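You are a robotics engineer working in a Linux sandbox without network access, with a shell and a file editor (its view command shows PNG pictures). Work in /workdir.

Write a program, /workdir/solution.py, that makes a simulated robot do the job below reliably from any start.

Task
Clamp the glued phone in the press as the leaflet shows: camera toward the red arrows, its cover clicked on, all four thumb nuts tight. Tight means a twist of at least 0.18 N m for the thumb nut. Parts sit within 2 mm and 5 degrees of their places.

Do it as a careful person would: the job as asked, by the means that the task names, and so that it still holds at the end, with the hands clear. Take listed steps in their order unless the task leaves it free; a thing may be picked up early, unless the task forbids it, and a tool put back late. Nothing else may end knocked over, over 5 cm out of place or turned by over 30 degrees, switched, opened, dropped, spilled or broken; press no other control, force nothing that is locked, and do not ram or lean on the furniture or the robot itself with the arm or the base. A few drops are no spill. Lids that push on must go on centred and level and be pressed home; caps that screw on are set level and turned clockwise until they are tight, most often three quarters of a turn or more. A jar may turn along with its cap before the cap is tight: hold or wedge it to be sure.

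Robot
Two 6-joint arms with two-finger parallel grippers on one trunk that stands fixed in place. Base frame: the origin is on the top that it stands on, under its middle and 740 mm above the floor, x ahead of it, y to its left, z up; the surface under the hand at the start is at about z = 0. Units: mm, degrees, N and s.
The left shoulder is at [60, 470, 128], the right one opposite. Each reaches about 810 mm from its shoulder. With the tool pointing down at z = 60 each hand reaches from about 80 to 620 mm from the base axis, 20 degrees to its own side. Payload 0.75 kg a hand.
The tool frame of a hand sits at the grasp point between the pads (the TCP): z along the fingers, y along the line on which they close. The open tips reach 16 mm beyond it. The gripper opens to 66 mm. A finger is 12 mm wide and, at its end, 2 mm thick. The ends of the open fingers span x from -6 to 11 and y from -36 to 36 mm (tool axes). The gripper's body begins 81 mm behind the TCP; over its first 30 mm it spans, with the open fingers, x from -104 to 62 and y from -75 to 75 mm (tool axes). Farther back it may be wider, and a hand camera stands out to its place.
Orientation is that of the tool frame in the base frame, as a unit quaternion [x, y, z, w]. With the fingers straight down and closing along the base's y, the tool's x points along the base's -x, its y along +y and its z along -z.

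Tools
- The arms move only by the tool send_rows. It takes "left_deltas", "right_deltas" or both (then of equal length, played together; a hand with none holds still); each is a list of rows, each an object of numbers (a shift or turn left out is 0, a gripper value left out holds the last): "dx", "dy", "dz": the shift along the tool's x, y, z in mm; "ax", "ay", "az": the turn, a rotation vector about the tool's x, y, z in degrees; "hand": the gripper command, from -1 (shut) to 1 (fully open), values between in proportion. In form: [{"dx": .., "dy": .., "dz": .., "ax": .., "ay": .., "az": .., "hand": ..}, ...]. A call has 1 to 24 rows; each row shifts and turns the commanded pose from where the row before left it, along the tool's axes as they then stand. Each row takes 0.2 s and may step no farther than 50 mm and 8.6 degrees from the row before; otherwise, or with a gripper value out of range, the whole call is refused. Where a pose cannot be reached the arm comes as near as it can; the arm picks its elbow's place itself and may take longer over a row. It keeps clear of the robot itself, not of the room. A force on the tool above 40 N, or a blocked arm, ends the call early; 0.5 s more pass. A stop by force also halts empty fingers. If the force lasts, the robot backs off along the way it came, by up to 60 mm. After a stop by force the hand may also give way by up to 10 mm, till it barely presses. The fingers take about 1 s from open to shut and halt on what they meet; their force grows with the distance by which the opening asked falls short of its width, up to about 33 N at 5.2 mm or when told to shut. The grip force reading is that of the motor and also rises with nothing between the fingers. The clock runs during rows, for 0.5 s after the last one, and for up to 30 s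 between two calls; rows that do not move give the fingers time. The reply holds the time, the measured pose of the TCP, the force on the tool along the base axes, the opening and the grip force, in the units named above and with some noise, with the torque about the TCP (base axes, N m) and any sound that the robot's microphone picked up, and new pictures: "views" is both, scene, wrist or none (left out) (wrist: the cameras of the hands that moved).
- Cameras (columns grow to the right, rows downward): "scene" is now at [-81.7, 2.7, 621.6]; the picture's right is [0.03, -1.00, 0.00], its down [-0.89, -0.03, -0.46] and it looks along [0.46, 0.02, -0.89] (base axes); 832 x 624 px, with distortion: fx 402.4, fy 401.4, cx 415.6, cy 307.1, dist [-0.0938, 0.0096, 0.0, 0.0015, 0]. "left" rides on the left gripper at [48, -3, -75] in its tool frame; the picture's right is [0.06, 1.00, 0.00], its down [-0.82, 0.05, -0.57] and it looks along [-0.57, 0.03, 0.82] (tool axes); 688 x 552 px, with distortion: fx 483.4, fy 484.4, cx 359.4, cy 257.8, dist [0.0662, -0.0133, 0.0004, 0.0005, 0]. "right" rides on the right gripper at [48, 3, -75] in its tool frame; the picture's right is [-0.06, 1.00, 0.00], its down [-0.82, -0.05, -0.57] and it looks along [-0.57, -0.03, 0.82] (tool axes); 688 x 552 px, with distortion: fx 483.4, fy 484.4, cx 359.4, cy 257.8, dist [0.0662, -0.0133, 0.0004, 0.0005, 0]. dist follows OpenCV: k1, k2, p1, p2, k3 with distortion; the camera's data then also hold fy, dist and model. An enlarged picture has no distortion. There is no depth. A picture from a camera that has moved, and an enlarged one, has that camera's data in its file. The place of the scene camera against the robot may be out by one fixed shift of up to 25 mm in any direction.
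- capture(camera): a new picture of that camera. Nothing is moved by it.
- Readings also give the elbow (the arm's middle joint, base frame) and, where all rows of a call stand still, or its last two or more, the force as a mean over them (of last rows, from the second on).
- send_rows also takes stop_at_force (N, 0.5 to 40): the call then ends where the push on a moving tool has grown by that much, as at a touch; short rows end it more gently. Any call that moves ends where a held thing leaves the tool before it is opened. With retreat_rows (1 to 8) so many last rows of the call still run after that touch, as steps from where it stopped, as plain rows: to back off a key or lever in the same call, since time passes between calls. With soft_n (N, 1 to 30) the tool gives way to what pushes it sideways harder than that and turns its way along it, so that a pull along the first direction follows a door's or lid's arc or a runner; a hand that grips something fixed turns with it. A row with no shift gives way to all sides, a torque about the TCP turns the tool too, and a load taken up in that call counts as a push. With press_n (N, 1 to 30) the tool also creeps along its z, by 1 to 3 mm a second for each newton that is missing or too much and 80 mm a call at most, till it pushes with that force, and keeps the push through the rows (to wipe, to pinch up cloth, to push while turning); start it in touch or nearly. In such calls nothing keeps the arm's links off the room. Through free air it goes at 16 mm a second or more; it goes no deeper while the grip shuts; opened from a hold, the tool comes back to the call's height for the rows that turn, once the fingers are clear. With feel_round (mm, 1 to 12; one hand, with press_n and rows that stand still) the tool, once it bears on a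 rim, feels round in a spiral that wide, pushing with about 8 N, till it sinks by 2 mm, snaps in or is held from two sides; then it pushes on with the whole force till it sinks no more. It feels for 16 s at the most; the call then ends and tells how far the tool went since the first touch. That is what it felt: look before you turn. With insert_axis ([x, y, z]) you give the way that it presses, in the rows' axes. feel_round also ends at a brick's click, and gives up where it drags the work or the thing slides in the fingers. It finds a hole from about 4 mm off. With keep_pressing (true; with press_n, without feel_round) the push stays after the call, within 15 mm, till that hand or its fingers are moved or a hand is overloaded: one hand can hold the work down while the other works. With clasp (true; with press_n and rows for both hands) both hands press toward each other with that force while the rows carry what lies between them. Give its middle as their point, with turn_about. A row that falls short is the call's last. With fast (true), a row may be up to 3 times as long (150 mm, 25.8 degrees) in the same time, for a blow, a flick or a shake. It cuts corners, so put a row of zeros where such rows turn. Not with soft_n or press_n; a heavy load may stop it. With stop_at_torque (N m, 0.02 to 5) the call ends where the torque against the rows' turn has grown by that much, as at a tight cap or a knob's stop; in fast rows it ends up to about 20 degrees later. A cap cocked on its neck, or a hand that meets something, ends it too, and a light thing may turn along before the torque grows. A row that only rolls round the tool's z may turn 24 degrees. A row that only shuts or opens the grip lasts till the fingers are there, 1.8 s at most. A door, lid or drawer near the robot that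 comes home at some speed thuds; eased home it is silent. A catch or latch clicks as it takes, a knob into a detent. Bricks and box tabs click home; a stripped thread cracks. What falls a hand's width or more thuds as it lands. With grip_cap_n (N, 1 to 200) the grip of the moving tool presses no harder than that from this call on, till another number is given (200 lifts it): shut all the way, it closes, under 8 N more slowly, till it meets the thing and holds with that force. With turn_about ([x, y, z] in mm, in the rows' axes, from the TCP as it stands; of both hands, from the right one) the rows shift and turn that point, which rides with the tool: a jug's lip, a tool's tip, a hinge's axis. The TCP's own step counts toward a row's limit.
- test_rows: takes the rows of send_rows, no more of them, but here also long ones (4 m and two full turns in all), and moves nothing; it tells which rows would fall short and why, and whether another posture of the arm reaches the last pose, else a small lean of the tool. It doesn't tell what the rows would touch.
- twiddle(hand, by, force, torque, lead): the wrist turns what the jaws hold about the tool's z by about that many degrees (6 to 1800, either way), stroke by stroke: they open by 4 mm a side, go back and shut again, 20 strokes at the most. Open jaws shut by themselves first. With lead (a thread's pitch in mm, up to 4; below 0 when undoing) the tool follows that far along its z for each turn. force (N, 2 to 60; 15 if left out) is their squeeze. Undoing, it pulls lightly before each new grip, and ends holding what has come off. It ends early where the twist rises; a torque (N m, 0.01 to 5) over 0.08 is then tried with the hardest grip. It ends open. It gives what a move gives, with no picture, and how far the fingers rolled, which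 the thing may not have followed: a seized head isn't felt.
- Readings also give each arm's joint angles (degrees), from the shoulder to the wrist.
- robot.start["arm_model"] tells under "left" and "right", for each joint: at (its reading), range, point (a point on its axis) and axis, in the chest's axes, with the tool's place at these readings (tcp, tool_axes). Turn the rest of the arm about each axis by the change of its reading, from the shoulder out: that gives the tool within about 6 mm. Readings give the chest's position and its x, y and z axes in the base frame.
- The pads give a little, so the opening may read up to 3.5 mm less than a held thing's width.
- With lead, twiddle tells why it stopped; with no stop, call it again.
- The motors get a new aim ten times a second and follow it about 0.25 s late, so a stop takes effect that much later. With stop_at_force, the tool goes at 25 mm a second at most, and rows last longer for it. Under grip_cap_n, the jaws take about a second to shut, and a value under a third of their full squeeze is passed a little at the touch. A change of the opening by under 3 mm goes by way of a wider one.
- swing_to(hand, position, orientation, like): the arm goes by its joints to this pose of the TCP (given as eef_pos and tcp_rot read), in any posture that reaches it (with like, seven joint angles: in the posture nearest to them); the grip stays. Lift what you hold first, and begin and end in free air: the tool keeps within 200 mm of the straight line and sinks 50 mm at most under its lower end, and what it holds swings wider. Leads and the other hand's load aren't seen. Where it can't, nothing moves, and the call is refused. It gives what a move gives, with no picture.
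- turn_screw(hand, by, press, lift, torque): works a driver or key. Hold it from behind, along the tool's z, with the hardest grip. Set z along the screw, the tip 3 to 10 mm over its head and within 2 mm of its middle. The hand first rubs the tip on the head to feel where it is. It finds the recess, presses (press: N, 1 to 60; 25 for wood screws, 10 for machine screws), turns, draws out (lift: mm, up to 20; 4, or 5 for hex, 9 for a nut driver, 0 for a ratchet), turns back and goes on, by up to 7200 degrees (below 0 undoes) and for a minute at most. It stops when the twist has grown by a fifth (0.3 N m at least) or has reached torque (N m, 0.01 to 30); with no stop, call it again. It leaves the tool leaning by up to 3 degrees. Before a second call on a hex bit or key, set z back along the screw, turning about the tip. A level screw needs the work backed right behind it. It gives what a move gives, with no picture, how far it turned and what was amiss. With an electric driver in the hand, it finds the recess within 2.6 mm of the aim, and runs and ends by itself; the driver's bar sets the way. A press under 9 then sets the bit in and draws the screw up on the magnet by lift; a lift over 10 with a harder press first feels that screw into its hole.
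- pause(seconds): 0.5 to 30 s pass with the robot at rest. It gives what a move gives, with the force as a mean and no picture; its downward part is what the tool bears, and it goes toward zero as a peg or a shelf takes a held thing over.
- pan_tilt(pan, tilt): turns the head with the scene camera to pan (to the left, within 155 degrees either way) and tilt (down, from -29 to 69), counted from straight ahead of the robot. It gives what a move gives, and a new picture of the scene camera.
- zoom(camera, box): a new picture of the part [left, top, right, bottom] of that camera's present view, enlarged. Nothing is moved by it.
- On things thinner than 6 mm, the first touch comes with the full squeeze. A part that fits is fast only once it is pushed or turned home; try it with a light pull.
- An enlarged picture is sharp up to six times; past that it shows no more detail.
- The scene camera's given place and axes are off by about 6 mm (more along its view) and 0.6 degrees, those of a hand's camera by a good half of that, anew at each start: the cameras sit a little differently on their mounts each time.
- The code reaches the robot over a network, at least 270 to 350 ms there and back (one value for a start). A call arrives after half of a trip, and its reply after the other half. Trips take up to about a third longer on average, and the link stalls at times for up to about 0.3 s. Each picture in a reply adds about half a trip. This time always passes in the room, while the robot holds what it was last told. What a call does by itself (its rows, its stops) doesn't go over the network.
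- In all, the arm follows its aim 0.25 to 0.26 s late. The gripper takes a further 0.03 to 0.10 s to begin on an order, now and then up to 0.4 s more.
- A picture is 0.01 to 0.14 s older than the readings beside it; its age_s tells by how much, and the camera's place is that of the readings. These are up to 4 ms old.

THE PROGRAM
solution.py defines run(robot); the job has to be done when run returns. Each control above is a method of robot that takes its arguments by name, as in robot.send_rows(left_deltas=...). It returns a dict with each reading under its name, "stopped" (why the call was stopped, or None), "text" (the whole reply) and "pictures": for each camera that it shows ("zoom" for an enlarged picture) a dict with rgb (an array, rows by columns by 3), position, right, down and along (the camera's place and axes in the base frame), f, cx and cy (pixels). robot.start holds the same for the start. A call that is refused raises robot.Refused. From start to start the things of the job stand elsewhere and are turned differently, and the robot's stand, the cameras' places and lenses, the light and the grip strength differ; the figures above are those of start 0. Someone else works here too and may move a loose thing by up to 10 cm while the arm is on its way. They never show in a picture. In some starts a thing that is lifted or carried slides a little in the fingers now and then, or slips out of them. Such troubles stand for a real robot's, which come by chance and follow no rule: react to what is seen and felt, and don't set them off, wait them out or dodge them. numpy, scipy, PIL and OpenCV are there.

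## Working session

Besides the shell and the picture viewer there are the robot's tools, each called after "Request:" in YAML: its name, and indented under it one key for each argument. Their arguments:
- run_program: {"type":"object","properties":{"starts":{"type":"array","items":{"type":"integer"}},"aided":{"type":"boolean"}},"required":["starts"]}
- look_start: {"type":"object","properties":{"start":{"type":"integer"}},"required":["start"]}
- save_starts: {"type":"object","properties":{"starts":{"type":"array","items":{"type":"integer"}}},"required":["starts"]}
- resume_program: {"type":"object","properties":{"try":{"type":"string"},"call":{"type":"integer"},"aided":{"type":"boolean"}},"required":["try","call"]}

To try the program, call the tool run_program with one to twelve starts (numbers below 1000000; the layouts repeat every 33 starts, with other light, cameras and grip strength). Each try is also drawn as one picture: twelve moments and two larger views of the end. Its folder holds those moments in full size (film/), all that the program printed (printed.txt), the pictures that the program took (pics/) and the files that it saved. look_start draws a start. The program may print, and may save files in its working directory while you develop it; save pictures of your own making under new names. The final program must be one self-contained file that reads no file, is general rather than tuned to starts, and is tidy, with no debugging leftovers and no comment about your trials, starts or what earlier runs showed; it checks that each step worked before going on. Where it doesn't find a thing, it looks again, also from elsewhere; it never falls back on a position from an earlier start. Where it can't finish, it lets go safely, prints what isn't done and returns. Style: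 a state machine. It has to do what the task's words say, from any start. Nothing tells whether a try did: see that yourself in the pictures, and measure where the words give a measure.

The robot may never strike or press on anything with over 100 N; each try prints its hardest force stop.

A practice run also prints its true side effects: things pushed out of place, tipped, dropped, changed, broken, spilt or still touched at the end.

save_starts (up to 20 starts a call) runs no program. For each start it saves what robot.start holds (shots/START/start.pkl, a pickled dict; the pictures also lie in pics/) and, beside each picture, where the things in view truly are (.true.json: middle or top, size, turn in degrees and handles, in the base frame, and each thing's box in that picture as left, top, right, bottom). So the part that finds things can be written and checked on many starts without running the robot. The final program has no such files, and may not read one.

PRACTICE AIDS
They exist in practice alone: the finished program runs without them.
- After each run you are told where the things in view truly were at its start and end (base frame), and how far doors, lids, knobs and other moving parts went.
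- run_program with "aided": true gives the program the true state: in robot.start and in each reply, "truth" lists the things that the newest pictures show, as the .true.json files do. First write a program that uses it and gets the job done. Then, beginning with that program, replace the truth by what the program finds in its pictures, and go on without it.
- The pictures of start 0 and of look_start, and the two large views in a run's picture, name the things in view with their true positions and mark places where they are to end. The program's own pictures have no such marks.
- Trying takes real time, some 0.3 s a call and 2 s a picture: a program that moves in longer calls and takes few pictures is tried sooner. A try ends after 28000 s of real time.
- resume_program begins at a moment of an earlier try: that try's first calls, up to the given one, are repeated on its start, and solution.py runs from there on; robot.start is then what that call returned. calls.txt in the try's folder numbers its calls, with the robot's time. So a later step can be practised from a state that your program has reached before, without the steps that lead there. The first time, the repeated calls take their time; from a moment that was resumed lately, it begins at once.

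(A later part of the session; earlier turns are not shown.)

```bash
cd /workdir && cat dev/src/40_arm.py dev/src/50_calib.py
```

```text
# ---------------------------------------------------------------------------
# The arms
# ---------------------------------------------------------------------------

JOINTS = [0, 1, 3, 4, 5, 6]
FULL_OPENING = 66.0
LOWEST_ANGLES = np.array([-165, -60, 30, -80, 20, -168])
HIGHEST_ANGLES = np.array([165, 66, 170, 80, 121, 168])
ELBOW_LIMIT = 485.0
BEARING = np.array([False, True, True, False, False, False])
LEARNING = np.array([0.4, 0.4, 0.15, 0.15, 0.15, 0.15])


class Setback(Exception):
    """A step did not go as planned."""


class Chain:
    """The kinematics of one arm."""

    def __init__(self, model, chest):
        self.home = np.array(model["at"], float)[JOINTS]
        self.points = np.array(model["point"], float)[JOINTS] + chest
        axes = np.array(model["axis"], float)[JOINTS]
        self.axes = axes / np.linalg.norm(axes, axis=1, keepdims=True)
        self.tool = framed(model["tool_axes"], np.array(model["tcp"]) + chest)

    def links(self, angles):
        """The tool's pose, and a point and the direction of each joint's axis."""
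        pose, points, axes = np.eye(4), [], []
        for point, axis, angle in zip(self.points, self.axes, angles - self.home):
            points.append(carry(pose, point))
            axes.append(pose[:3, :3] @ axis)
            joint = turn(*(axis * angle))
            joint[:3, 3] = point - joint[:3, :3] @ point
            pose = pose @ joint
        return pose @ self.tool, np.array(points), np.array(axes)

    def forward(self, angles):
        return self.links(angles)[0]

    def rates(self, angles, point=(0, 0, 0)):
        """The tool's pose, and how a point of the tool shifts and turns with each joint."""
        pose, points, axes = self.links(angles)
        return pose, np.vstack([np.cross(axes, carry(pose, point) - points).T * np.pi / 180, axes.T])

    def solve(self, goal, angles):
        for _ in range(30):
            pose, rates = self.rates(angles)
            step = np.linalg.solve(rates, difference(goal, pose))
            size = np.abs(step).max()
            angles = angles + step * min(1, 20 / max(size, 1e-9))
            if size < 0.01:
                return angles
        return None


class Arm:
    """One arm with its hand and camera.

    The joints' readings are out by fixed `offsets`, and each joint stops short of its command
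    by a lag that depends on the way it came. Poses given to an arm are true ones.
    """

    def __init__(self, rig, side):
        start = rig.robot.start
        self.rig, self.side = rig, side
        self.sign = 1 if side == "left" else -1
        self.chain = Chain(start["arm_model"][side], np.array(start["chest position"], float).round())
        self.shoulder = self.chain.points[1]
        self.offsets, self.footing = np.zeros(6), np.eye(4)
        self.lag_up = np.array([-0.16, 0.1, -0.1, -0.12, -0.28, -0.2])
        self.lag_down = np.array([0.19, 1.9, 0.8, 0.15, 0.25, 0.15])
        self.read(start)
        self.lose_track()
        self.mount = self.given_mount = inverse(self.reading) @ View.given_pose(start["pictures"][side])
        self.white = np.ones(3)

    def read(self, reply):
        """Take in a reply; the rough joint readings are sharpened with the reading of the tool's pose."""
        self.reading = shift(*reply[self.side + "_eef_pos"])
        self.reading[:3, :3] = Rotation.from_quat(reply[self.side + "_tcp_rot"]).as_matrix()
        self.opening = reply[self.side + "_gripper_width"]
        angles = np.array(reply[self.side + "_joint angles"], float)[JOINTS]
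        pose, rates = self.chain.rates(angles)
        weights = np.array([10, 10, 10, 20, 20, 20.0])
        matrix = np.vstack([rates * weights[:, None], np.eye(6) * 28])
        misses = np.r_[difference(self.reading, pose) * weights, np.zeros(6)]
        self.angles = angles + np.linalg.lstsq(matrix, misses, rcond=None)[0]

    def lose_track(self):
        """After a stop the command is not known; it is then near where the arm stands."""
        self.command, self.aims, self.adrift = self.reading, self.angles, True

    def tool_at(self, angles):
        return self.footing @ self.chain.forward(angles + self.offsets)

    @property
    def tool(self):
        return self.tool_at(self.angles)

    @property
    def fingers(self):
        return fingers_shape(self.opening), self.tool

    def angles_for(self, goal, near=None):
        """The readings at which the tool is truly at the goal; None if there are none."""
        if near is None:
            wrist = carry(goal, [0, 0, -200]) - self.shoulder
            if np.linalg.norm(wrist) > 603:
                return None
            bearing = np.degrees(np.arctan2(wrist[1], wrist[0]))
            half = np.degrees(np.arccos(np.linalg.norm(wrist) / 606))
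            rise = np.degrees(np.arctan2(wrist[2], np.hypot(*wrist[:2])))
            near = np.array([-self.sign * bearing, 79 - rise - half, 11 + 2 * half, 0, 90 + rise - half, 0])
            near[5] = -self.sign * heading(inverse(self.chain.forward(near)) @ goal)
        angles = self.chain.solve(inverse(self.footing) @ goal, near + self.offsets)
        return None if angles is None else wrapped(angles - self.offsets)

    def workable(self, angles):
        """Whether this posture keeps clear of the joints' ends, of a stretched arm and of the side wall."""
        if angles is None or not ((angles > LOWEST_ANGLES) & (angles < HIGHEST_ANGLES)).all():
            return False
        return self.sign * self.chain.links(angles)[1][2, 1] < ELBOW_LIMIT

    def way(self, goals, pace):
        """Joint readings along straight lines through the goals."""
        steps = [self.angles]
        for goal in goals:
            first, last = steps[-1], self.angles_for(goal)
            if last is None:
                raise Setback("a pose is out of reach")
            origin = self.tool_at(first)[:3, 3]
            line = goal[:3, 3] - origin
            spin = np.linalg.norm(difference(goal, self.tool_at(first))[3:])
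            count = int(max(np.linalg.norm(line) / pace, spin / 6.2, np.abs(last - first).max() / 8)) + 1
            for share in np.interp(np.arange(1, count + 2) / (count + 1), [0, 0.1, 0.75, 1], [0, 0.07, 0.88, 1]):
                between = first + (last - first) * share
                pose = self.tool_at(between)
                pose[:3, 3] = origin + line * share
                angles = self.angles_for(pose, between)
                steps.append(between if angles is None or np.abs(angles - between).max() > 45 else angles)
        return steps[1:]

    def rows_to(self, command):
        step = inverse(self.command) @ command
        spin = rotation_vector(step)
        count = int(max(np.linalg.norm(step[:3, 3]) / 48, np.linalg.norm(spin) / 8.4)) + 1
        self.command = command
        return [dict(zip(("dx", "dy", "dz", "ax", "ay", "az"),
                         map(float, (*(step[:3, 3] @ turn(*(spin * i / count))[:3, :3] / count), *(spin / count)))))
                for i in range(count)]

    def send(self, rows, **options):
        for first in range(0, len(rows), 24):
            reply = self.rig.call("send_rows", **{self.side + "_deltas": rows[first:first + 24]}, **options)
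            stop = reply["stopped"] or ("out of reach" in reply["text"] and "a row was out of reach")
            if stop:
                self.lose_track()
                if "stop_at_torque" in options and "torque" in stop:
                    break
                raise Setback(f"the {self.side} arm stopped: {stop}")
        return reply

    def lag_scale(self, angles):
        """The shoulder's friction grows with the arm's reach."""
        reach = np.linalg.norm((self.chain.forward(angles)[:3, 3] - self.shoulder)[:2])
        return np.array([1, (reach + 110) / 420, 1, 1, 1, 1])

    def drive(self, steps, opening=None, learn=True, **options):
        """Take the joints through these readings, with commands that make up for their lags.

        A joint that is to stand still is commanded to the middle of its dead band,
        but those that bear the arm's weight keep their commands.
        """
        rows, expected = [], self.angles
        for angles in steps:
            sense = np.sign(angles - expected) * (np.abs(angles - expected) > 0.02)
            expected, scale = np.where(sense, angles, expected), self.lag_scale(angles)
            up, down = self.lag_up, self.lag_down * scale
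            aims = expected - (up + down + sense * (up - down)) / 2
            self.aims = np.where(BEARING & (sense == 0), self.aims, aims)
            rows += self.rows_to(self.chain.forward(self.aims))
        if opening is not None:
            rows[0]["hand"] = self.hand_value(opening)
        reply = self.send(rows + [{"dx": 0.0}], **options)
        if learn and not self.adrift:
            miss = LEARNING * np.clip(self.angles - expected, -0.8, 0.8)
            self.lag_up = self.lag_up + miss * (sense > 0)
            self.lag_down = np.maximum(self.lag_down + miss * (sense < 0) / scale, self.lag_up + 0.1)
        return reply

    def go(self, *goals, pace=40, **options):
        self.drive(self.way(goals, pace), **options)

    def miss(self, goal, point):
        """How far a point of the tool, and the tool's heading, are from the goal's."""
        return np.r_[carry(goal, point) - carry(self.tool, point), difference(goal, self.tool)[5]]

    def edge(self, goal, point, down=True, wiggle=0.0, **options):
        """Edge a point of the tool to the goal's: sideways with the wrist alone, then down if told to.

        With a wiggle, the point also goes round in a circle of that radius.
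        """
        miss = self.miss(goal, point)
        rates = self.chain.rates(self.angles + self.offsets, point)[1]

        def sideways(x, y, spin=0.0):
            return np.r_[0, 0, 0, np.linalg.solve(rates[[0, 1, 5], 3:], [x, y, spin])]

        first = self.angles + sideways(*miss[[0, 1, 3]])
        last = first
        if down and miss[2] < 0:
            last = self.angles_for(shift(z=miss[2]) @ self.tool_at(first), first)
            last[0] = first[0]
        count = int(-miss[2] / 4) + 2 if last is not first else 1
        steps = [first + (last - first) * (1 - (1 - share) ** 1.5) for share in np.arange(1, count + 1) / count]
        if wiggle:
            steps += [last + sideways(x, y) for x, y, _ in np.tile(circle(wiggle, 0, count=6), (2, 1))] + [last]
        return self.drive(steps, **options)

    def settle(self, goal, point, within, spin, band, tries):
        """Bring a point of the tool straight over or under the goal's, within a band of heights.

        Where the wrist sticks, it is asked for more each time.
        """
        more = before = np.zeros(2)
        for _ in range(tries):
            miss = self.miss(goal, point)
            aside = np.hypot(*miss[:2])
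            if aside < within and abs(miss[3]) < spin and abs(miss[2]) < band:
                return
            stuck = miss[:2] @ before > 0.6 * before @ before
            more, before = (more + 0.4 * miss[:2]) * stuck, miss[:2]
            if aside > 3 or miss[2] > band:
                self.go(shift(z=band / 2) @ goal, pace=10)
            else:
                self.edge(shift(*more, band / 2) @ goal, point, down=miss[2] < -band)

    @property
    def rolled(self):
        """How far clockwise the hand is told to stand."""
        return -self.sign * self.aims[5]

    def roll_to(self, angle, opening=None, **options):
        """Set the fingers, if told to, and turn the hand about its axis; returns the twist against it at the end."""
        by = float(angle - self.rolled)
        count = int(abs(by) / 23.9) + 1
        self.aims, self.command = np.r_[self.aims[:5], -self.sign * angle], self.command @ turn(z=by)
        rows = [] if opening is None else [{"hand": self.hand_value(opening)}]
        return self.send(rows + [{"az": by / count}] * count + [{"az": 0.0}], **options)[self.side + "_moment"][2]

    def take_bearings(self):
        """Give an absolute command for where the arm stands, from which the rows count anew."""
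        self.aims = self.angles - (self.lag_up + self.lag_down * self.lag_scale(self.angles)) / 2
        self.command, self.adrift = self.chain.forward(self.aims), False
        reply = self.rig.call("swing_to", hand=self.side, position=self.command[:3, 3].tolist(),
                              orientation=Rotation.from_matrix(self.command[:3, :3]).as_quat().tolist(),
                              like=np.insert(self.aims, 2, 0).tolist())
        if reply["stopped"]:
            self.lose_track()

    @staticmethod
    def hand_value(opening):
        return float(np.clip(2 * opening / FULL_OPENING - 1, -1, 1))

    def set_opening(self, opening, **options):
        self.send([{"hand": self.hand_value(opening)}], **options)

    def look(self, points=None):
        """A picture of the hand's camera; enlarged on these points, if there are any."""
        if points is None:
            picture = self.rig.robot.capture(camera=self.side)["pictures"][self.side]
        else:
            frame = View(self.rig.robot.start["pictures"][self.side], self.tool @ self.mount).box_round(points)
            picture = self.rig.robot.zoom(camera=self.side, box=frame)["pictures"]["zoom"]
        return View(picture, self.tool @ self.mount, self.white)

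    def looking_at(self, point, yaw, outward, sideways, height):
        """A workable pose from which the hand's camera, so high up, sees the point; None if there is none."""
        toward = point - self.shoulder
        for more in (0, 6, 12, 18):
            attitude = turn(z=np.degrees(np.arctan2(toward[1], toward[0]))) @ turn(x=sideways, y=-outward - more)
            attitude = attitude @ turn(z=yaw) @ DOWN
            eye, sight = carry(attitude, self.mount[:3, 3]), carry(attitude, [-0.42, 0, 0.91])
            pose = shift(*(point - sight * (point[2] - height - eye[2]) / sight[2] - eye)) @ attitude
            if self.workable(self.angles_for(pose)):
                return pose
        return None


class Rig:
    """The robot: two arms and the scene camera."""

    def __init__(self, robot):
        self.robot = robot
        self.arms = [Arm(self, side) for side in ("left", "right")]
        self.scene, self.white = None, np.ones(3)
        self.sounds = []

    def call(self, name, **arguments):
        try:
            reply = getattr(self.robot, name)(**arguments)
        except self.robot.Refused as refusal:
            raise Setback(f"{name} was refused: {refusal}") from refusal
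        for arm in self.arms:
            arm.read(reply)
        self.sounds.append(str(reply.get("heard", "")))
        return reply

    def aim_head(self, pan, tilt_down):
        picture = self.call("pan_tilt", pan=pan, tilt=tilt_down)["pictures"]["scene"]
        self.scene = View(picture, View.given_pose(picture))

    def look(self, points=None):
        """A picture of the scene camera; enlarged on these points, if there are any."""
        if points is None:
            picture = self.robot.capture(camera="scene")["pictures"]["scene"]
        else:
            picture = self.robot.zoom(camera="scene", box=self.scene.box_round(points))["pictures"]["zoom"]
        return View(picture, self.scene.pose, self.white)

    def nearest_arm(self, point):
        return min(self.arms, key=lambda arm: np.linalg.norm(arm.shoulder - point))
# ---------------------------------------------------------------------------
# Calibration: the press is the gauge for both arms and for the scene camera
# ---------------------------------------------------------------------------

# Views of the press: the hand's turn, its lean outward and sideways, and its height.
GAUGE_VIEWS = [(0, 5, 0, 160), (-35, 5, 22, 130), (-75, 15, -15, 170), (-115, 28, 5, 130), (-30, -12, -12, 130),
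               (20, 20, -22, 140), (65, 12, 20, 130), (110, 28, -5, 160), (45, -5, 0, 200)]


def colour_cast(view, press):
    """The colour in which this picture shows the press's grey plate."""
    plate = np.median(view.colours_at(carry(press, circle(30, 0))), 0)
    return plate / plate.mean()


class Calibration:
    """Finds the joints' offsets, the cameras' mounts and the press's pose from pictures of the press."""

    ARM_SPREAD = np.r_[[2.5] * 6, [2.5] * 3, [0.3] * 3, 3, 3, 1.5]
    PRESS_SPREAD = np.array([15, 15, 1.5])
    SIGHT_SPREAD = np.array([0.3, 0.3, 0.3, 0.1, 0.1, 0.1])

    def __init__(self, rig, press):
        self.rig, self.first_press, self.press = rig, press, press
        self.sightings = []
        self.values = np.zeros(3 + 2 * len(self.ARM_SPREAD))

    def adopt(self, values):
        self.press = nudged(self.first_press, np.r_[values[:2], 0, 0, 0, values[2]])
        for arm, own in zip(self.rig.arms, values[3:].reshape(2, -1)):
            arm.offsets, arm.mount, arm.footing = own[:6], nudged(arm.given_mount, own[6:12]), shift(*own[12:])

    def equations(self, arm, angles, camera):
        """How far a sighting is from the model, 120 mm ahead of the camera, and how the values change that."""
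        seen, eye = self.press @ camera @ shift(z=120), arm.tool_at(angles) @ arm.mount
        ahead = eye @ shift(z=120)
        tool, by_joints = arm.chain.rates(angles + arm.offsets, carry(arm.mount, [0, 0, 120]))
        by_press = np.zeros((6, 3))
        by_press[:2, :2], by_press[:, 2] = np.eye(2), turning(UP, seen[:3, 3] - self.press[:3, 3])
        by_mount = [np.r_[axis, 0, 0, 0] for axis in tool[:3, :3].T]
        by_mount += [turning(axis, ahead[:3, 3] - eye[:3, 3]) for axis in tool[:3, :3].T]
        by_arm = np.c_[by_joints, np.array(by_mount).T, np.eye(6)[:, :3]]
        rates = np.hstack([-by_press] + [by_arm * (other is arm) for other in self.rig.arms])
        return difference(seen, ahead) / self.SIGHT_SPREAD, rates / self.SIGHT_SPREAD[:, None]

    def solve(self):
        spread = np.r_[self.PRESS_SPREAD, self.ARM_SPREAD, self.ARM_SPREAD]
        for softness in (100, 30, 10, 3, 3):
            misses, rates = map(np.concatenate, zip(*(self.equations(*entry) for entry in self.sightings)))
            weighted = rates.T / (1 + (misses / softness) ** 2)
            self.values += np.linalg.solve(weighted @ rates + np.diag(spread ** -2),
                                           weighted @ misses - self.values / spread ** 2)
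            self.adopt(self.values)

    def sight(self, arm):
        """Add a picture of the press from where the arm stands."""
        view = arm.look()
        known = sum(entry[0] is arm for entry in self.sightings)
        doubt = (45, 20, 15, 10)[min(known, 3)]
        seen, share = fit(view, PRESS, self.press, [doubt] * 3 + [6] * 3, [arm.fingers], doubt, 8)
        seen, share = fit(view, PRESS, seen, [10] * 3 + [4] * 3, [arm.fingers], slack=3)
        if share > 0.6:
            if not known:
                arm.white = arm.white * colour_cast(view, seen)
            self.sightings.append((arm, arm.angles, inverse(seen) @ view.pose))
            self.solve()

    def calibrate(self, arm):
        for stance in GAUGE_VIEWS:
            pose = arm.looking_at(self.press[:3, 3], *stance)
            if pose is not None:
                arm.go(pose, opening=FULL_OPENING)
                self.sight(arm)
        if sum(entry[0] is arm for entry in self.sightings) < 5:
            raise Setback(f"the {arm.side} camera did not make out the press often enough")
```

```bash
cd /workdir && cat dev/src/55_bench.py; cat dev/hooks.py; cat dev/lg.sh; cat dev/build.py
```

```text
# ---------------------------------------------------------------------------
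# The bench: what lies where, as the scene camera sees it
# ---------------------------------------------------------------------------

CELL = 2.0
MAP_CORNER = np.array([-120.0, -620.0])
MAP_CELLS = (390, 620)
MAP_POINTS = np.moveaxis(np.indices(MAP_CELLS), 0, -1) * CELL + MAP_CORNER
SURVEY_HEIGHT = 10.0
CLUTTER_HEIGHT = 28.0


def cells_of(points):
    cells = np.round((np.asarray(points)[..., :2] - MAP_CORNER) / CELL).astype(int)
    cells = np.clip(cells, 0, np.array(MAP_CELLS) - 1)
    return cells[..., 0], cells[..., 1]


def widened(image, by):
    size = 2 * int(round(by / CELL)) + 1
    return cv2.dilate(image, cv2.getStructuringElement(cv2.MORPH_ELLIPSE, (size, size)))


def despeckled(mask):
    return cv2.morphologyEx(mask.astype(np.uint8), cv2.MORPH_OPEN, np.ones((3, 3)))


def footprint(points, margin=0):
    """The cells of the map that lie under these points' hull."""
    mask = np.zeros(MAP_CELLS, np.uint8)
    corners = np.round((np.asarray(points)[:, 1::-1] - MAP_CORNER[::-1]) / CELL * 16).astype(np.int32)
    cv2.fillConvexPoly(mask, cv2.convexHull(corners), 1, shift=4)
    return widened(mask, margin) > 0


def top_view(view, height):
    """The picture as a map of the level at this height; black where it shows nothing."""
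    pixels = view.pixels(np.dstack([MAP_POINTS, np.full(MAP_CELLS, float(height))]))
    return view.sample(pixels) * view.inside(pixels)[..., None]


def shadow(eye, points, margin):
    """The cells that these points' hull covers in a survey from this eye."""
    return footprint(eye + (points - eye) * ((SURVEY_HEIGHT - eye[2]) / (points[:, 2:] - eye[2])), margin)


def hsv_of(rgb):
    return np.moveaxis(cv2.cvtColor(np.atleast_3d(rgb).reshape(-1, 1, 3), cv2.COLOR_RGB2HSV).reshape(rgb.shape), -1, 0)


class Overview:
    """A picture of a camera as a map of colours. The table's own brightness tells pale from dark."""

    def __init__(self, camera):
        self.camera, self.view = camera, camera.look()
        self.eye = self.view.eye
        self.rgb = cv2.GaussianBlur(top_view(self.view, SURVEY_HEIGHT), (0, 0), 0.6)
        self.hsv = hue, saturation, value = hsv_of(self.rgb)
        self.table = (np.abs(hue - 156) < 14) & (saturation > 0.22) & (saturation < 0.56)
        self.brightness = np.median(value[self.table]) if self.table.any() else 100.0

    def like(self, kind, hsv=None):
        """Where the map, or these other colours of the same camera, are of this kind's colour."""
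        hue, saturation, value = self.hsv if hsv is None else hsv
        own, play, least, most = kind.colour
        alike = (np.abs(wrapped(hue - own)) <= play) & (saturation >= least) & (saturation <= most)
        return alike & (value > (0.85 if kind.pale else 0.3) * self.brightness)

    def coloured(self, view, kind, pose, blockers=()):
        """Whether a picture of this camera shows a part's own colour where it should."""
        face = kind.corners * ([0.987, 0.973, 0] if kind is PHONE else [0.8, 0.8, 0]) + [0, 0, kind.top]
        spots = carry(pose, face * [0.6, 0.6, 0] if kind.round and tilt(pose) > 60 else face)
        seen = ~hidden(view, spots, blockers, 0)
        return self.like(kind, hsv_of(view.colours_at(spots)))[seen].sum() >= 0.4 * seen.sum()


def stencil(outline, yaw, radius, hole=None):
    """A filter that gives a map's mean within this outline, less its hole, turned by yaw."""
    half, fine = int(radius / CELL) + 1, 4
    image = np.zeros(((2 * half + 1) * fine,) * 2, np.float32)
    for points, value in [(part, 1) for part in outline] + ([] if hole is None else [(hole, 0)]):
        cells = (carry(turn(z=yaw), points)[:, 1::-1] / CELL + half + 0.5) * fine - 0.5
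        cv2.fillConvexPoly(image, cv2.convexHull(cells.round().astype(np.int32)), value)
    image = cv2.resize(image, (2 * half + 1,) * 2, interpolation=cv2.INTER_AREA)
    return image / image.sum()


def find_press(view):
    """The press's rough pose in a scene picture: a pale plate on a dark mat, its red marks ahead."""
    top = top_view(view, PLATE_TOP)
    pale = np.log(top.min(-1) + 20)
    pale = np.minimum(pale, np.percentile(pale, 90))
    red = np.clip(top @ RED / (top.max(-1) + 20), 0, 0.4).astype(np.float32)
    plate, marks = PRESS[0].points, [body.points for body in PRESS if body.tint is RED]
    best, pose = -np.inf, None
    for yaw in range(0, 360, 10):
        inner, outer = stencil([plate], yaw, 124), stencil([box(-93, 93, -79, 79, 0, 0)], yaw, 124, plate)
        score = cv2.filter2D(pale, -1, inner - outer) + 2 * cv2.filter2D(red, -1, stencil(marks, yaw, 124) - inner)
        if score.max() > best:
            best = score.max()
            pose = shift(*MAP_POINTS[np.unravel_index(np.argmax(score), MAP_CELLS)], PLATE_TOP) @ turn(z=yaw)
    return pose


def levelled(pose):
    return shift(*pose[:3, 3]) @ turn(z=heading(pose))


def attitudes(kind, yaw, uneven):
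    """The ways in which a part may lie, the likeliest first: how it is turned and how high it is raised."""
    ways = [(turn(z=yaw), raised) for raised in sorted({kind.riser, 0}, reverse=True)]
    if kind.round:
        for slope, count in [(22, 6), (45, 6)] * uneven + [(90, 9)]:
            ways += [(turn(z=bearing) @ turn(y=slope), 0)
                     for bearing in np.arange(count) * (180 if slope == 90 else 360) / count]
    elif uneven:
        slopes = (10, 0), (0, 6), (25, 0), (0, 16), (42, 0), (0, 28), (15, 10), (15, -10)
        ways += [(turn(z=yaw) @ turn(sense * x, sense * y), 0) for x, y in slopes for sense in (1, -1)]
    return ways


def right_way_round(view, kind, pose):
    """The pose, or the one with the part's ends swapped, whichever shows its token."""
    if kind.token is None:
        return pose
    spot, sense = kind.token
    return max(pose, pose @ turn(z=180), key=lambda way: sense * view.colours_at(carry(way, circle(2.5, 0) + spot)).mean())


def tidied(kind, pose):
    """The pose with its top up, set level if it nearly is; a round part's x runs down its slope."""
    if pose[2, 2] < 0:
        pose = pose @ turn(y=180)
    if tilt(pose) < (2.5 if kind.round else 0.8):
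        return levelled(pose)
    if kind.round:
        return shift(*pose[:3, 3]) @ turn(z=np.degrees(np.arctan2(pose[1, 2], pose[0, 2]))) @ turn(y=tilt(pose))
    return pose


class Bench:
    """The press with what is seated in it, the loose parts, and the heights of all that a hand could meet."""

    def __init__(self, rig, press):
        self.rig, self.press = rig, press
        self.seated, self.risers, self.misgrasps = {}, [], []
        self.undisturbed = None
        guess = press @ shift(24, 0, MAT_TOP - PLATE_TOP)
        self.mat = fit(rig.look(), MAT, guess, [20, 20, 0, 0, 0, 2], search=40, slack=5)[0]
        self.survey()

    def contents(self, press=None):
        """The seated parts, as (shape, pose)."""
        press = self.press if press is None else press
        return [(seat.kind.shape, press @ pose) for seat, pose in self.seated.items()]

    def blockers(self, pose):
        """What else could hide a part at this pose."""
        others = [(shape, place) for shape, place in self.contents() if np.linalg.norm((place - pose)[:3, 3]) > 1]
        return [(PRESS, self.press)] + others if np.linalg.norm((pose - self.press)[:2, 3]) < 200 else []

    def on_stud(self, pose):
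        return np.linalg.norm(carry(inverse(self.press), pose[:3, 3])[:2] - STUDS, axis=1).min() < 4

    def survey(self):
        """Map the ground, what is fixed on it and the clutter, from a new picture of the scene camera."""
        self.overview = overview = Overview(self.rig)
        if self.undisturbed is None:
            self.undisturbed = overview.rgb
        _, saturation, value = overview.hsv
        on_mat = footprint(carry(self.mat, MAT[0].points))
        mat = widened(on_mat.astype(np.uint8), 8) & (saturation < 0.42) & (value < 0.9 * overview.brightness)
        self.clutter = despeckled(~overview.table & (mat == 0)) > 0
        self.plain = ~self.clutter

        self.ground = np.where(on_mat, MAT_TOP, 0).astype(np.float32)
        small = [carry(self.mat, peg) for peg in PEGS] + self.risers
        for shape, pose in [(PRESS, self.press)] + self.contents():
            for body in shape:
                points = carry(pose, body.points)
                self.clutter &= ~shadow(overview.eye, points, 6)
                if body.planes is not None and (body is PRESS[0] or shape is not PRESS):
                    self.ground = np.maximum(self.ground, footprint(points) * np.float32(points[:, 2].max()))
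                elif body.planes is not None:
                    small.append(points)
        self.fixed = self.ground
        for points in small:
            self.fixed = np.maximum(self.fixed, footprint(points, 2) * np.float32(points[:, 2].max()))
        self.tall = self.furniture()
        self.clutter &= self.tall == 0

    def furniture(self):
        """The heights of the robot's post and feet and of the leaflet."""
        posts = [((0, 0), 55, 45), ((0, 0), 36, 700)]
        posts += [(arm.shoulder[:2], radius, height) for arm in self.rig.arms for radius, height in ((112, 22), (72, 170))]
        tall = np.max([(np.linalg.norm(MAP_POINTS - middle, axis=-1) < radius) * height
                       for middle, radius, height in posts], 0).astype(np.float32)
        beyond = carry(inverse(self.mat), np.dstack([MAP_POINTS, np.zeros(MAP_CELLS)]))[..., 0] > 150
        paper = despeckled(self.overview.like(COVER) & beyond)
        blobs = [cv2.convexHull(blob) for blob in cv2.findContours(paper, cv2.RETR_EXTERNAL, cv2.CHAIN_APPROX_NONE)[0]]
        blobs = [cv2.approxPolyDP(blob, 3, True)[:, 0] for blob in blobs if cv2.contourArea(blob) * CELL ** 2 > 20000]
        for blob in blobs:
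            corners = blob[:, ::-1] * CELL + MAP_CORNER
            sides = [side for side in zip(corners, np.roll(corners, 1, 0)) if np.linalg.norm(side[0] - side[1]) > 150]
            if sides:
                ends = sorted(min(sides, key=lambda side: side[0][0] + side[1][0]), key=lambda end: end[1])
                along = (ends[1] - ends[0]) / np.linalg.norm(ends[1] - ends[0])
                behind, aside = np.moveaxis((MAP_POINTS - ends[0]) @ [[along[1], along[0]], [-along[0], along[1]]], -1, 0)
                under = (behind > -2) & (aside > -8) & (aside < np.linalg.norm(ends[1] - ends[0]) + 4)
                tall = np.maximum(tall, under * (5 + np.maximum(behind, 0) / np.tan(np.radians(LEAFLET_LEAN))))
        return tall.astype(np.float32)

    def obstacles(self, without=None):
        """The heights of all low things, but for the one whose corners are given."""
        clutter = self.clutter if without is None else self.clutter & ~shadow(self.overview.eye, without, 6)
        return np.maximum(np.maximum(self.fixed, self.tall), clutter * (self.ground + CLUTTER_HEIGHT))

    def likeness(self, kind, overview):
        """A map of where a part of this kind may lie: its colour, but for the press's own and the seated parts'."""
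        alike = overview.like(kind) & (self.tall == 0)
        change = np.abs(overview.rgb - self.undisturbed).max(-1) if overview is self.overview else 0
        doubles = [body.points for body in PRESS if kind.pale or (kind is RING and body.tint is RED)]
        for points in doubles:
            alike &= ~shadow(overview.eye, carry(self.press, points), 3) | (change > 0.12 * overview.brightness)
        for seat, pose in self.seated.items():
            if seat.kind is kind:
                alike &= ~shadow(overview.eye, carry(self.press @ pose, kind.corners), 3)
        return alike.astype(np.float32)

    def candidates(self, kind, overview):
        """Rough poses of what looks like a loose part of this kind, the likeliest first."""
        def grown(by):
            return circle(kind.width / 2 + by, 0) if kind.round else oblong(kind.length + 2 * by, kind.width + 2 * by, 1, 0)

        alike, radius = self.likeness(kind, overview), np.hypot(kind.length, kind.width) / 2 + 20
        yaws = [0] if kind.round else range(0, 180, 6)
        scores = []
        for yaw in yaws:
            if kind is PHONE:
                inner, outer = stencil([grown(1)], yaw, radius, grown(-4)), stencil([grown(-7)], yaw, radius)
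            else:
                inner, outer = stencil([grown(0)], yaw, radius), stencil([grown(14)], yaw, radius, grown(8))
            scores.append(cv2.filter2D(alike, -1, inner - outer))
        score, found = np.max(scores, 0), []
        while score.max() > 0.22 and len(found) < 8:
            cell = np.unravel_index(np.argmax(score), MAP_CELLS)
            pose = shift(*MAP_POINTS[cell], SURVEY_HEIGHT) @ turn(z=yaws[np.argmax([each[cell] for each in scores])])
            score[footprint(carry(pose, grown(0.3 * kind.width + 5)))] = 0
            sight = pose[:3, 3] - overview.eye
            line = overview.eye + sight * (np.arange(90.0, -1, -1)[:, None] - overview.eye[2]) / sight[2]
            pose[:3, 3] = line[np.argmax(line[:, 2] <= self.ground[cells_of(line)] + kind.top)]
            found.append(pose)
        return found

    def resting(self, kind, pose, eye, raised=0):
        """The pose, slid along the line of sight till the part rests on the ground."""
        sight = pose[:3, 3] - eye
        for _ in range(2):
            points = carry(pose, np.vstack([kind.corners * [share, share, 1] for share in (1, 0.7, 0.4)]))
            floors = self.ground[cells_of(points)]
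            lowest = np.argmin(points[:, 2])
            floor = floors[lowest] if 3 < tilt(pose) < 80 else np.percentile(floors, 60)
            pose = shift(*((floor + raised - points[lowest, 2]) * sight / sight[2])) @ pose
        return pose

    def examine(self, kind, rough, overview):
        """The exact pose of a loose part near this rough one, from an enlarged picture; None if it is none."""
        half = np.array([kind.length, kind.width]) / 2 + (22 if kind.round else 12)
        view = overview.camera.look(carry(rough, box(-half[0], half[0], -half[1], half[1], -10, 20)))
        blockers, corners = self.blockers(rough), carry(rough, kind.corners)
        uneven = bool(np.ptp(self.obstacles(corners)[footprint(corners, 6)]) > 1)
        best, best_share = None, 0.58
        for attitude, raised in attitudes(kind, heading(rough), uneven):
            pose = shift(*rough[:3, 3]) @ attitude
            if pose[:3, 2] @ (view.eye - pose[:3, 3]) < 0:
                pose = pose @ turn(y=180)
            propped = tilt(pose) > 1 or (uneven and not raised)
            turns = [8 * propped, 8 * propped, 8]
            pose = self.resting(kind, pose, view.eye, raised)
            pose = fit(view, kind.shape, pose, [8, 8, 0, *turns], blockers, 9, 3)[0]
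            pose = self.resting(kind, right_way_round(view, kind, pose), view.eye, raised)
            spread = [4, 4, 5] if propped and not kind.round else [2, 2, 0.5]
            pose, share = fit(view, kind.shape, pose, spread + turns, blockers, slack=1.2)
            share -= 0.002 * tilt(pose)
            if share > best_share + (0.02 if best is None else 0.06) and overview.coloured(view, kind, pose):
                best, best_share = pose, share
            if best_share > 0.8 and not raised:
                break
        if best is None:
            return None
        return tidied(kind, max(best, self.resting(kind, best, view.eye), key=lambda pose: pose[2, 3]))

    def look_at_press(self):
        """An enlarged picture of the press, by which its pose is kept up to date."""
        for border, search, turns in ((4, 4, [0]), (40, 35, range(-12, 13, 4)), (110, 105, range(-24, 25, 6))):
            frame = carry(self.press, box(-79 - border, 79 + border, -65 - border, 65 + border, 0, 60))
            view = self.rig.look(frame)
            press = self.press
            if len(turns) > 1:
                whole = PRESS + [body.moved(pose) for seat, pose in self.seated.items() for body in seat.kind.shape]
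                press = max((fit(view, whole, press @ turn(z=yaw), [30, 30, 0, 0, 0, 4], (), search, 4) for yaw in turns),
                            key=lambda result: result[1])[0]
                view = self.rig.look(carry(press, box(-83, 83, -69, 69, 0, 60)))
            press, share = best_fit(view, PRESS, press, [3, 3, 0, 0, 0, 1], self.contents(press), 4)
            if share > 0.55:
                self.press = press
                return view
        raise Setback("the press is not to be seen")

    def locate(self, seat, overview, view, press, blockers=(), search=4):
        """The pose, in the press's frame, of the part at this seat; None if it is not made out.

        The picture shows the press at the given pose. A nut may stand anywhere along its thread.
        """
        kind = seat.kind
        others = [(other.kind.shape, press @ pose) for other, pose in self.seated.items() if other is not seat]
        guess, spread = press @ seat.pose, [2, 2, 0, 0, 0, 2]
        if kind is NUT:
            guess, spread = shift(z=seat.rest / 2) @ guess, [0.3, 0.3, 4, 0, 0, 0]
        pose, share = best_fit(view, kind.shape, guess, spread, [*blockers, (PRESS, press), *others], search)
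        if share > (0.6 if kind.round else 0.75) and overview.coloured(view, kind, pose, others):
            return inverse(press) @ pose
        return None

    def inspect(self, seat, overview, view, press, blockers=()):
        """Note, and tell, whether the seat holds its part."""
        self.seated.pop(seat, None)
        pose = self.locate(seat, overview, view, press, blockers)
        if pose is not None:
            miss = np.abs(difference(pose, seat.pose))
            if np.hypot(*miss[:2]) < min(1.7, seat.play + 0.2) and miss[2] < 10 and (seat.kind.round or miss[5] < 3):
                self.seated[seat] = pose
        return seat in self.seated

    def strayed(self, seat, view):
        """Measure a seated part anew in a picture of the scene camera; tells whether it has left its place."""
        pose = self.locate(seat, self.overview, view, self.press, search=10)
        if pose is None:
            return False
        self.seated[seat] = pose
        return self.offset(seat) > seat.play + 0.3 or abs(heading(inverse(seat.pose) @ pose)) > 3

    def offset(self, seat):
        return np.linalg.norm((self.seated[seat] - seat.pose)[:2, 3])

import io, glob
_G = globals()
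class _P(pickle.Pickler):
    def persistent_id(s, o):
        if isinstance(o, Recorder): return 'robot'
        if isinstance(o, type) and _G.get(o.__name__) is o and o.__module__ == Job.__module__: return o.__name__
        if isinstance(o, Kind): return next(k for k, v in _G.items() if v is o)
def _load(path, robot):
    u = pickle.Unpickler(open(path, 'rb')); u.persistent_load = lambda k: robot if k == 'robot' else _G[k]
    return u.load()
def print(*a): log('PRINT', *a); builtins.print(*a)
_NAMES = {'green pad': 'green press pad', 'phone': 'glued phone', 'cover': 'white phone cover', 'orange pad': 'orange press pad', 'bar': 'press bar', 'sleeve': 'stop sleeve', 'ring': 'buffer ring', 'nut': 'thumb nut'}
def _truth(kind, near):
    T = Dev.truth
    if not T: return ''
    T = T['things'] if isinstance(T, dict) else T
    c = [t for t in T if t['name'] == _NAMES[kind.name]]
    if not c: return ''
    t = min(c, key=lambda t: np.linalg.norm(np.array(t['centre']) - near[:3, 3]))
    return f"TRUE {t['centre']} yaw {t.get('yaw')} tilt {t.get('tilt')}"
def _state(name):
    f = getattr(Job, name)
    def g(s):
        m = s.move; Dev.job = s
        log('==', name, '' if m is None else f'{m.kind.name} {m.arm.side} from {m.source[:3,3]} t{tilt(m.source):.0f} to {m.target[:3,3]} lean {tilt(m.grasp):.0f} cost {m.cost:.1f} {"seat" if m.seat else "relay"}')
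        if Dev.dir:
            os.makedirs('states', exist_ok=True)
            if s.rig.scene is not None: s.rig.scene.blurs = {}
            b = io.BytesIO(); _P(b).dump((s, name, getattr(s.rig.robot, 'start'))); import gzip
            open(f'states/{Dev.n}.pkl', 'wb').write(b.getvalue()) if name in SAVE else None
        return f(s)
    g.__name__ = name; setattr(Job, name, g)
SAVE = ('survey', 'click', 'tighten', 'recover', 'finish', 'insert')
for _n in ('calibrate', 'survey', 'search', 'fetch', 'set_down', 'insert', 'lay_cover', 'check', 'click', 'straighten', 'tighten', 'recover', 'finish', 'give_up'):
    if hasattr(Job, _n): _state(_n)
def _spy(cls, name, say):
    f = getattr(cls, name)
    def g(s, *a, **k):
        r = f(s, *a, **k); log('  ', name, say(s, r, *a, **k)); return r
    setattr(cls, name, g)
def _tip(arm): return carry(inverse(Dev.job.bench.press) @ arm.tool, [0, 0, 16])
_spy(Bench, 'strayed', lambda s, r, x, v: f'{r} {difference(s.seated[x], x.pose)[[0, 1, 5]]} {_truth(x.kind, s.press @ x.pose)} {_truth(PHONE, s.press)}')
_spy(Arm, 'edge', lambda s, r, goal, point, **k: f'{s.miss(goal, point)} tilt {difference(goal, s.tool)[3:5]} {k}')
_spy(Arm, 'set_opening', lambda s, r, o, **k: f'{o} -> {s.opening}')
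_spy(Job, 'look_in_hand', lambda s, r, v: f'{r} {difference(s.held, inverse(s.move.grasp))} w {s.move.arm.opening} est {(s.move.arm.tool @ s.held)[:3,3]} {_truth(s.move.kind, s.move.arm.tool @ s.held)}')
_spy(Job, 'lower', lambda s, r, *a: f'{r} at {(inverse(s.bench.press) @ s.move.arm.tool @ s.held)[:3,3]}')
_spy(Job, 'sight_seat', lambda s, r: f'off {difference(r, s.move.target)} part in seat {difference(s.move.arm.tool @ s.held, r)}')
_spy(Arm, 'settle', lambda s, r, *a, **k: f'{s.miss(*a[:2])}')
_spy(Bench, 'inspect', lambda s, r, x, *a: f'{x.kind.name} {difference(s.seated[x], x.pose)[[0, 1, 2, 5]] if x in s.seated else "NOT SEATED"} {_truth(x.kind, s.press @ x.pose)} press {s.press[:2, 3]} {heading(s.press):.2f}')
_spy(Arm, 'roll_to', lambda s, r, *a, **k: f'{a[0]:.0f} at {s.rolled:.0f} twist {r} w {s.opening} tip-in-press {_tip(s)} {_truth(NUT, s.tool)}')
_spy(Job, 'sits', lambda s, r: f'{r}')
_spy(Calibration, 'calibrate', lambda s, r, arm: f'{s.press[:3,3]} {heading(s.press):.2f} n {len(s.sightings)} rms {np.sqrt((M(s)**2).mean(0))}')
_fresh = _run
def _run(robot):
    if robot.start['time_s'] < 0.5: return _fresh(robot)
    run_, n = open('/workdir/dev/resume.txt').read().split()
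    job, name, start = _load(f'/workdir/runs/{run_}/states/{n}.pkl', robot)
    robot.start = start; Dev.n = int(n)
    if 'resumed' in _G: return resumed(job, name)
    job.run(getattr(job, name))
#!/bin/bash
# lg.sh RUN [from-call] [grep -v pattern]
awk -v n=${2:-0} '{split(substr($1,2),a," "); if (a[1]+0>=n || $1 !~ /^\[/) print}' /workdir/runs/$1/log.txt | grep -Ev "${3:-fit (calibrate|aim|__init__)|== survey|== insert|aim \[}" | sed -E 's/ [0-9]+s\]/]/; s/ +/ /g; s/\[ /[/g; s/\{.*wiggle.: ([0-9.]+).*\}/w\1/; s/\{.down.: False\}/lat/; s/\{\}//' | cut -c1-170
#!/usr/bin/env python3
# build.py final | dev | <experiment.py>
import glob,sys,os
what=sys.argv[1]
text='\n\n'.join(open(f).read() for f in sorted(glob.glob('/workdir/dev/src/*.py'))).replace('Rotation\n\n\n#','Rotation\n\n#')
if what not in('final','dev'): text+='\n\n'+open(what).read()
if what!='final':
    text+=open('/workdir/dev/wrap.py').read()
    if os.path.exists('/workdir/dev/hooks.py'): text+=open('/workdir/dev/hooks.py').read()
compile(text,'solution.py','exec')
open('/workdir/solution.py','w').write(text); print(len(text.split('\n')),'lines')
```

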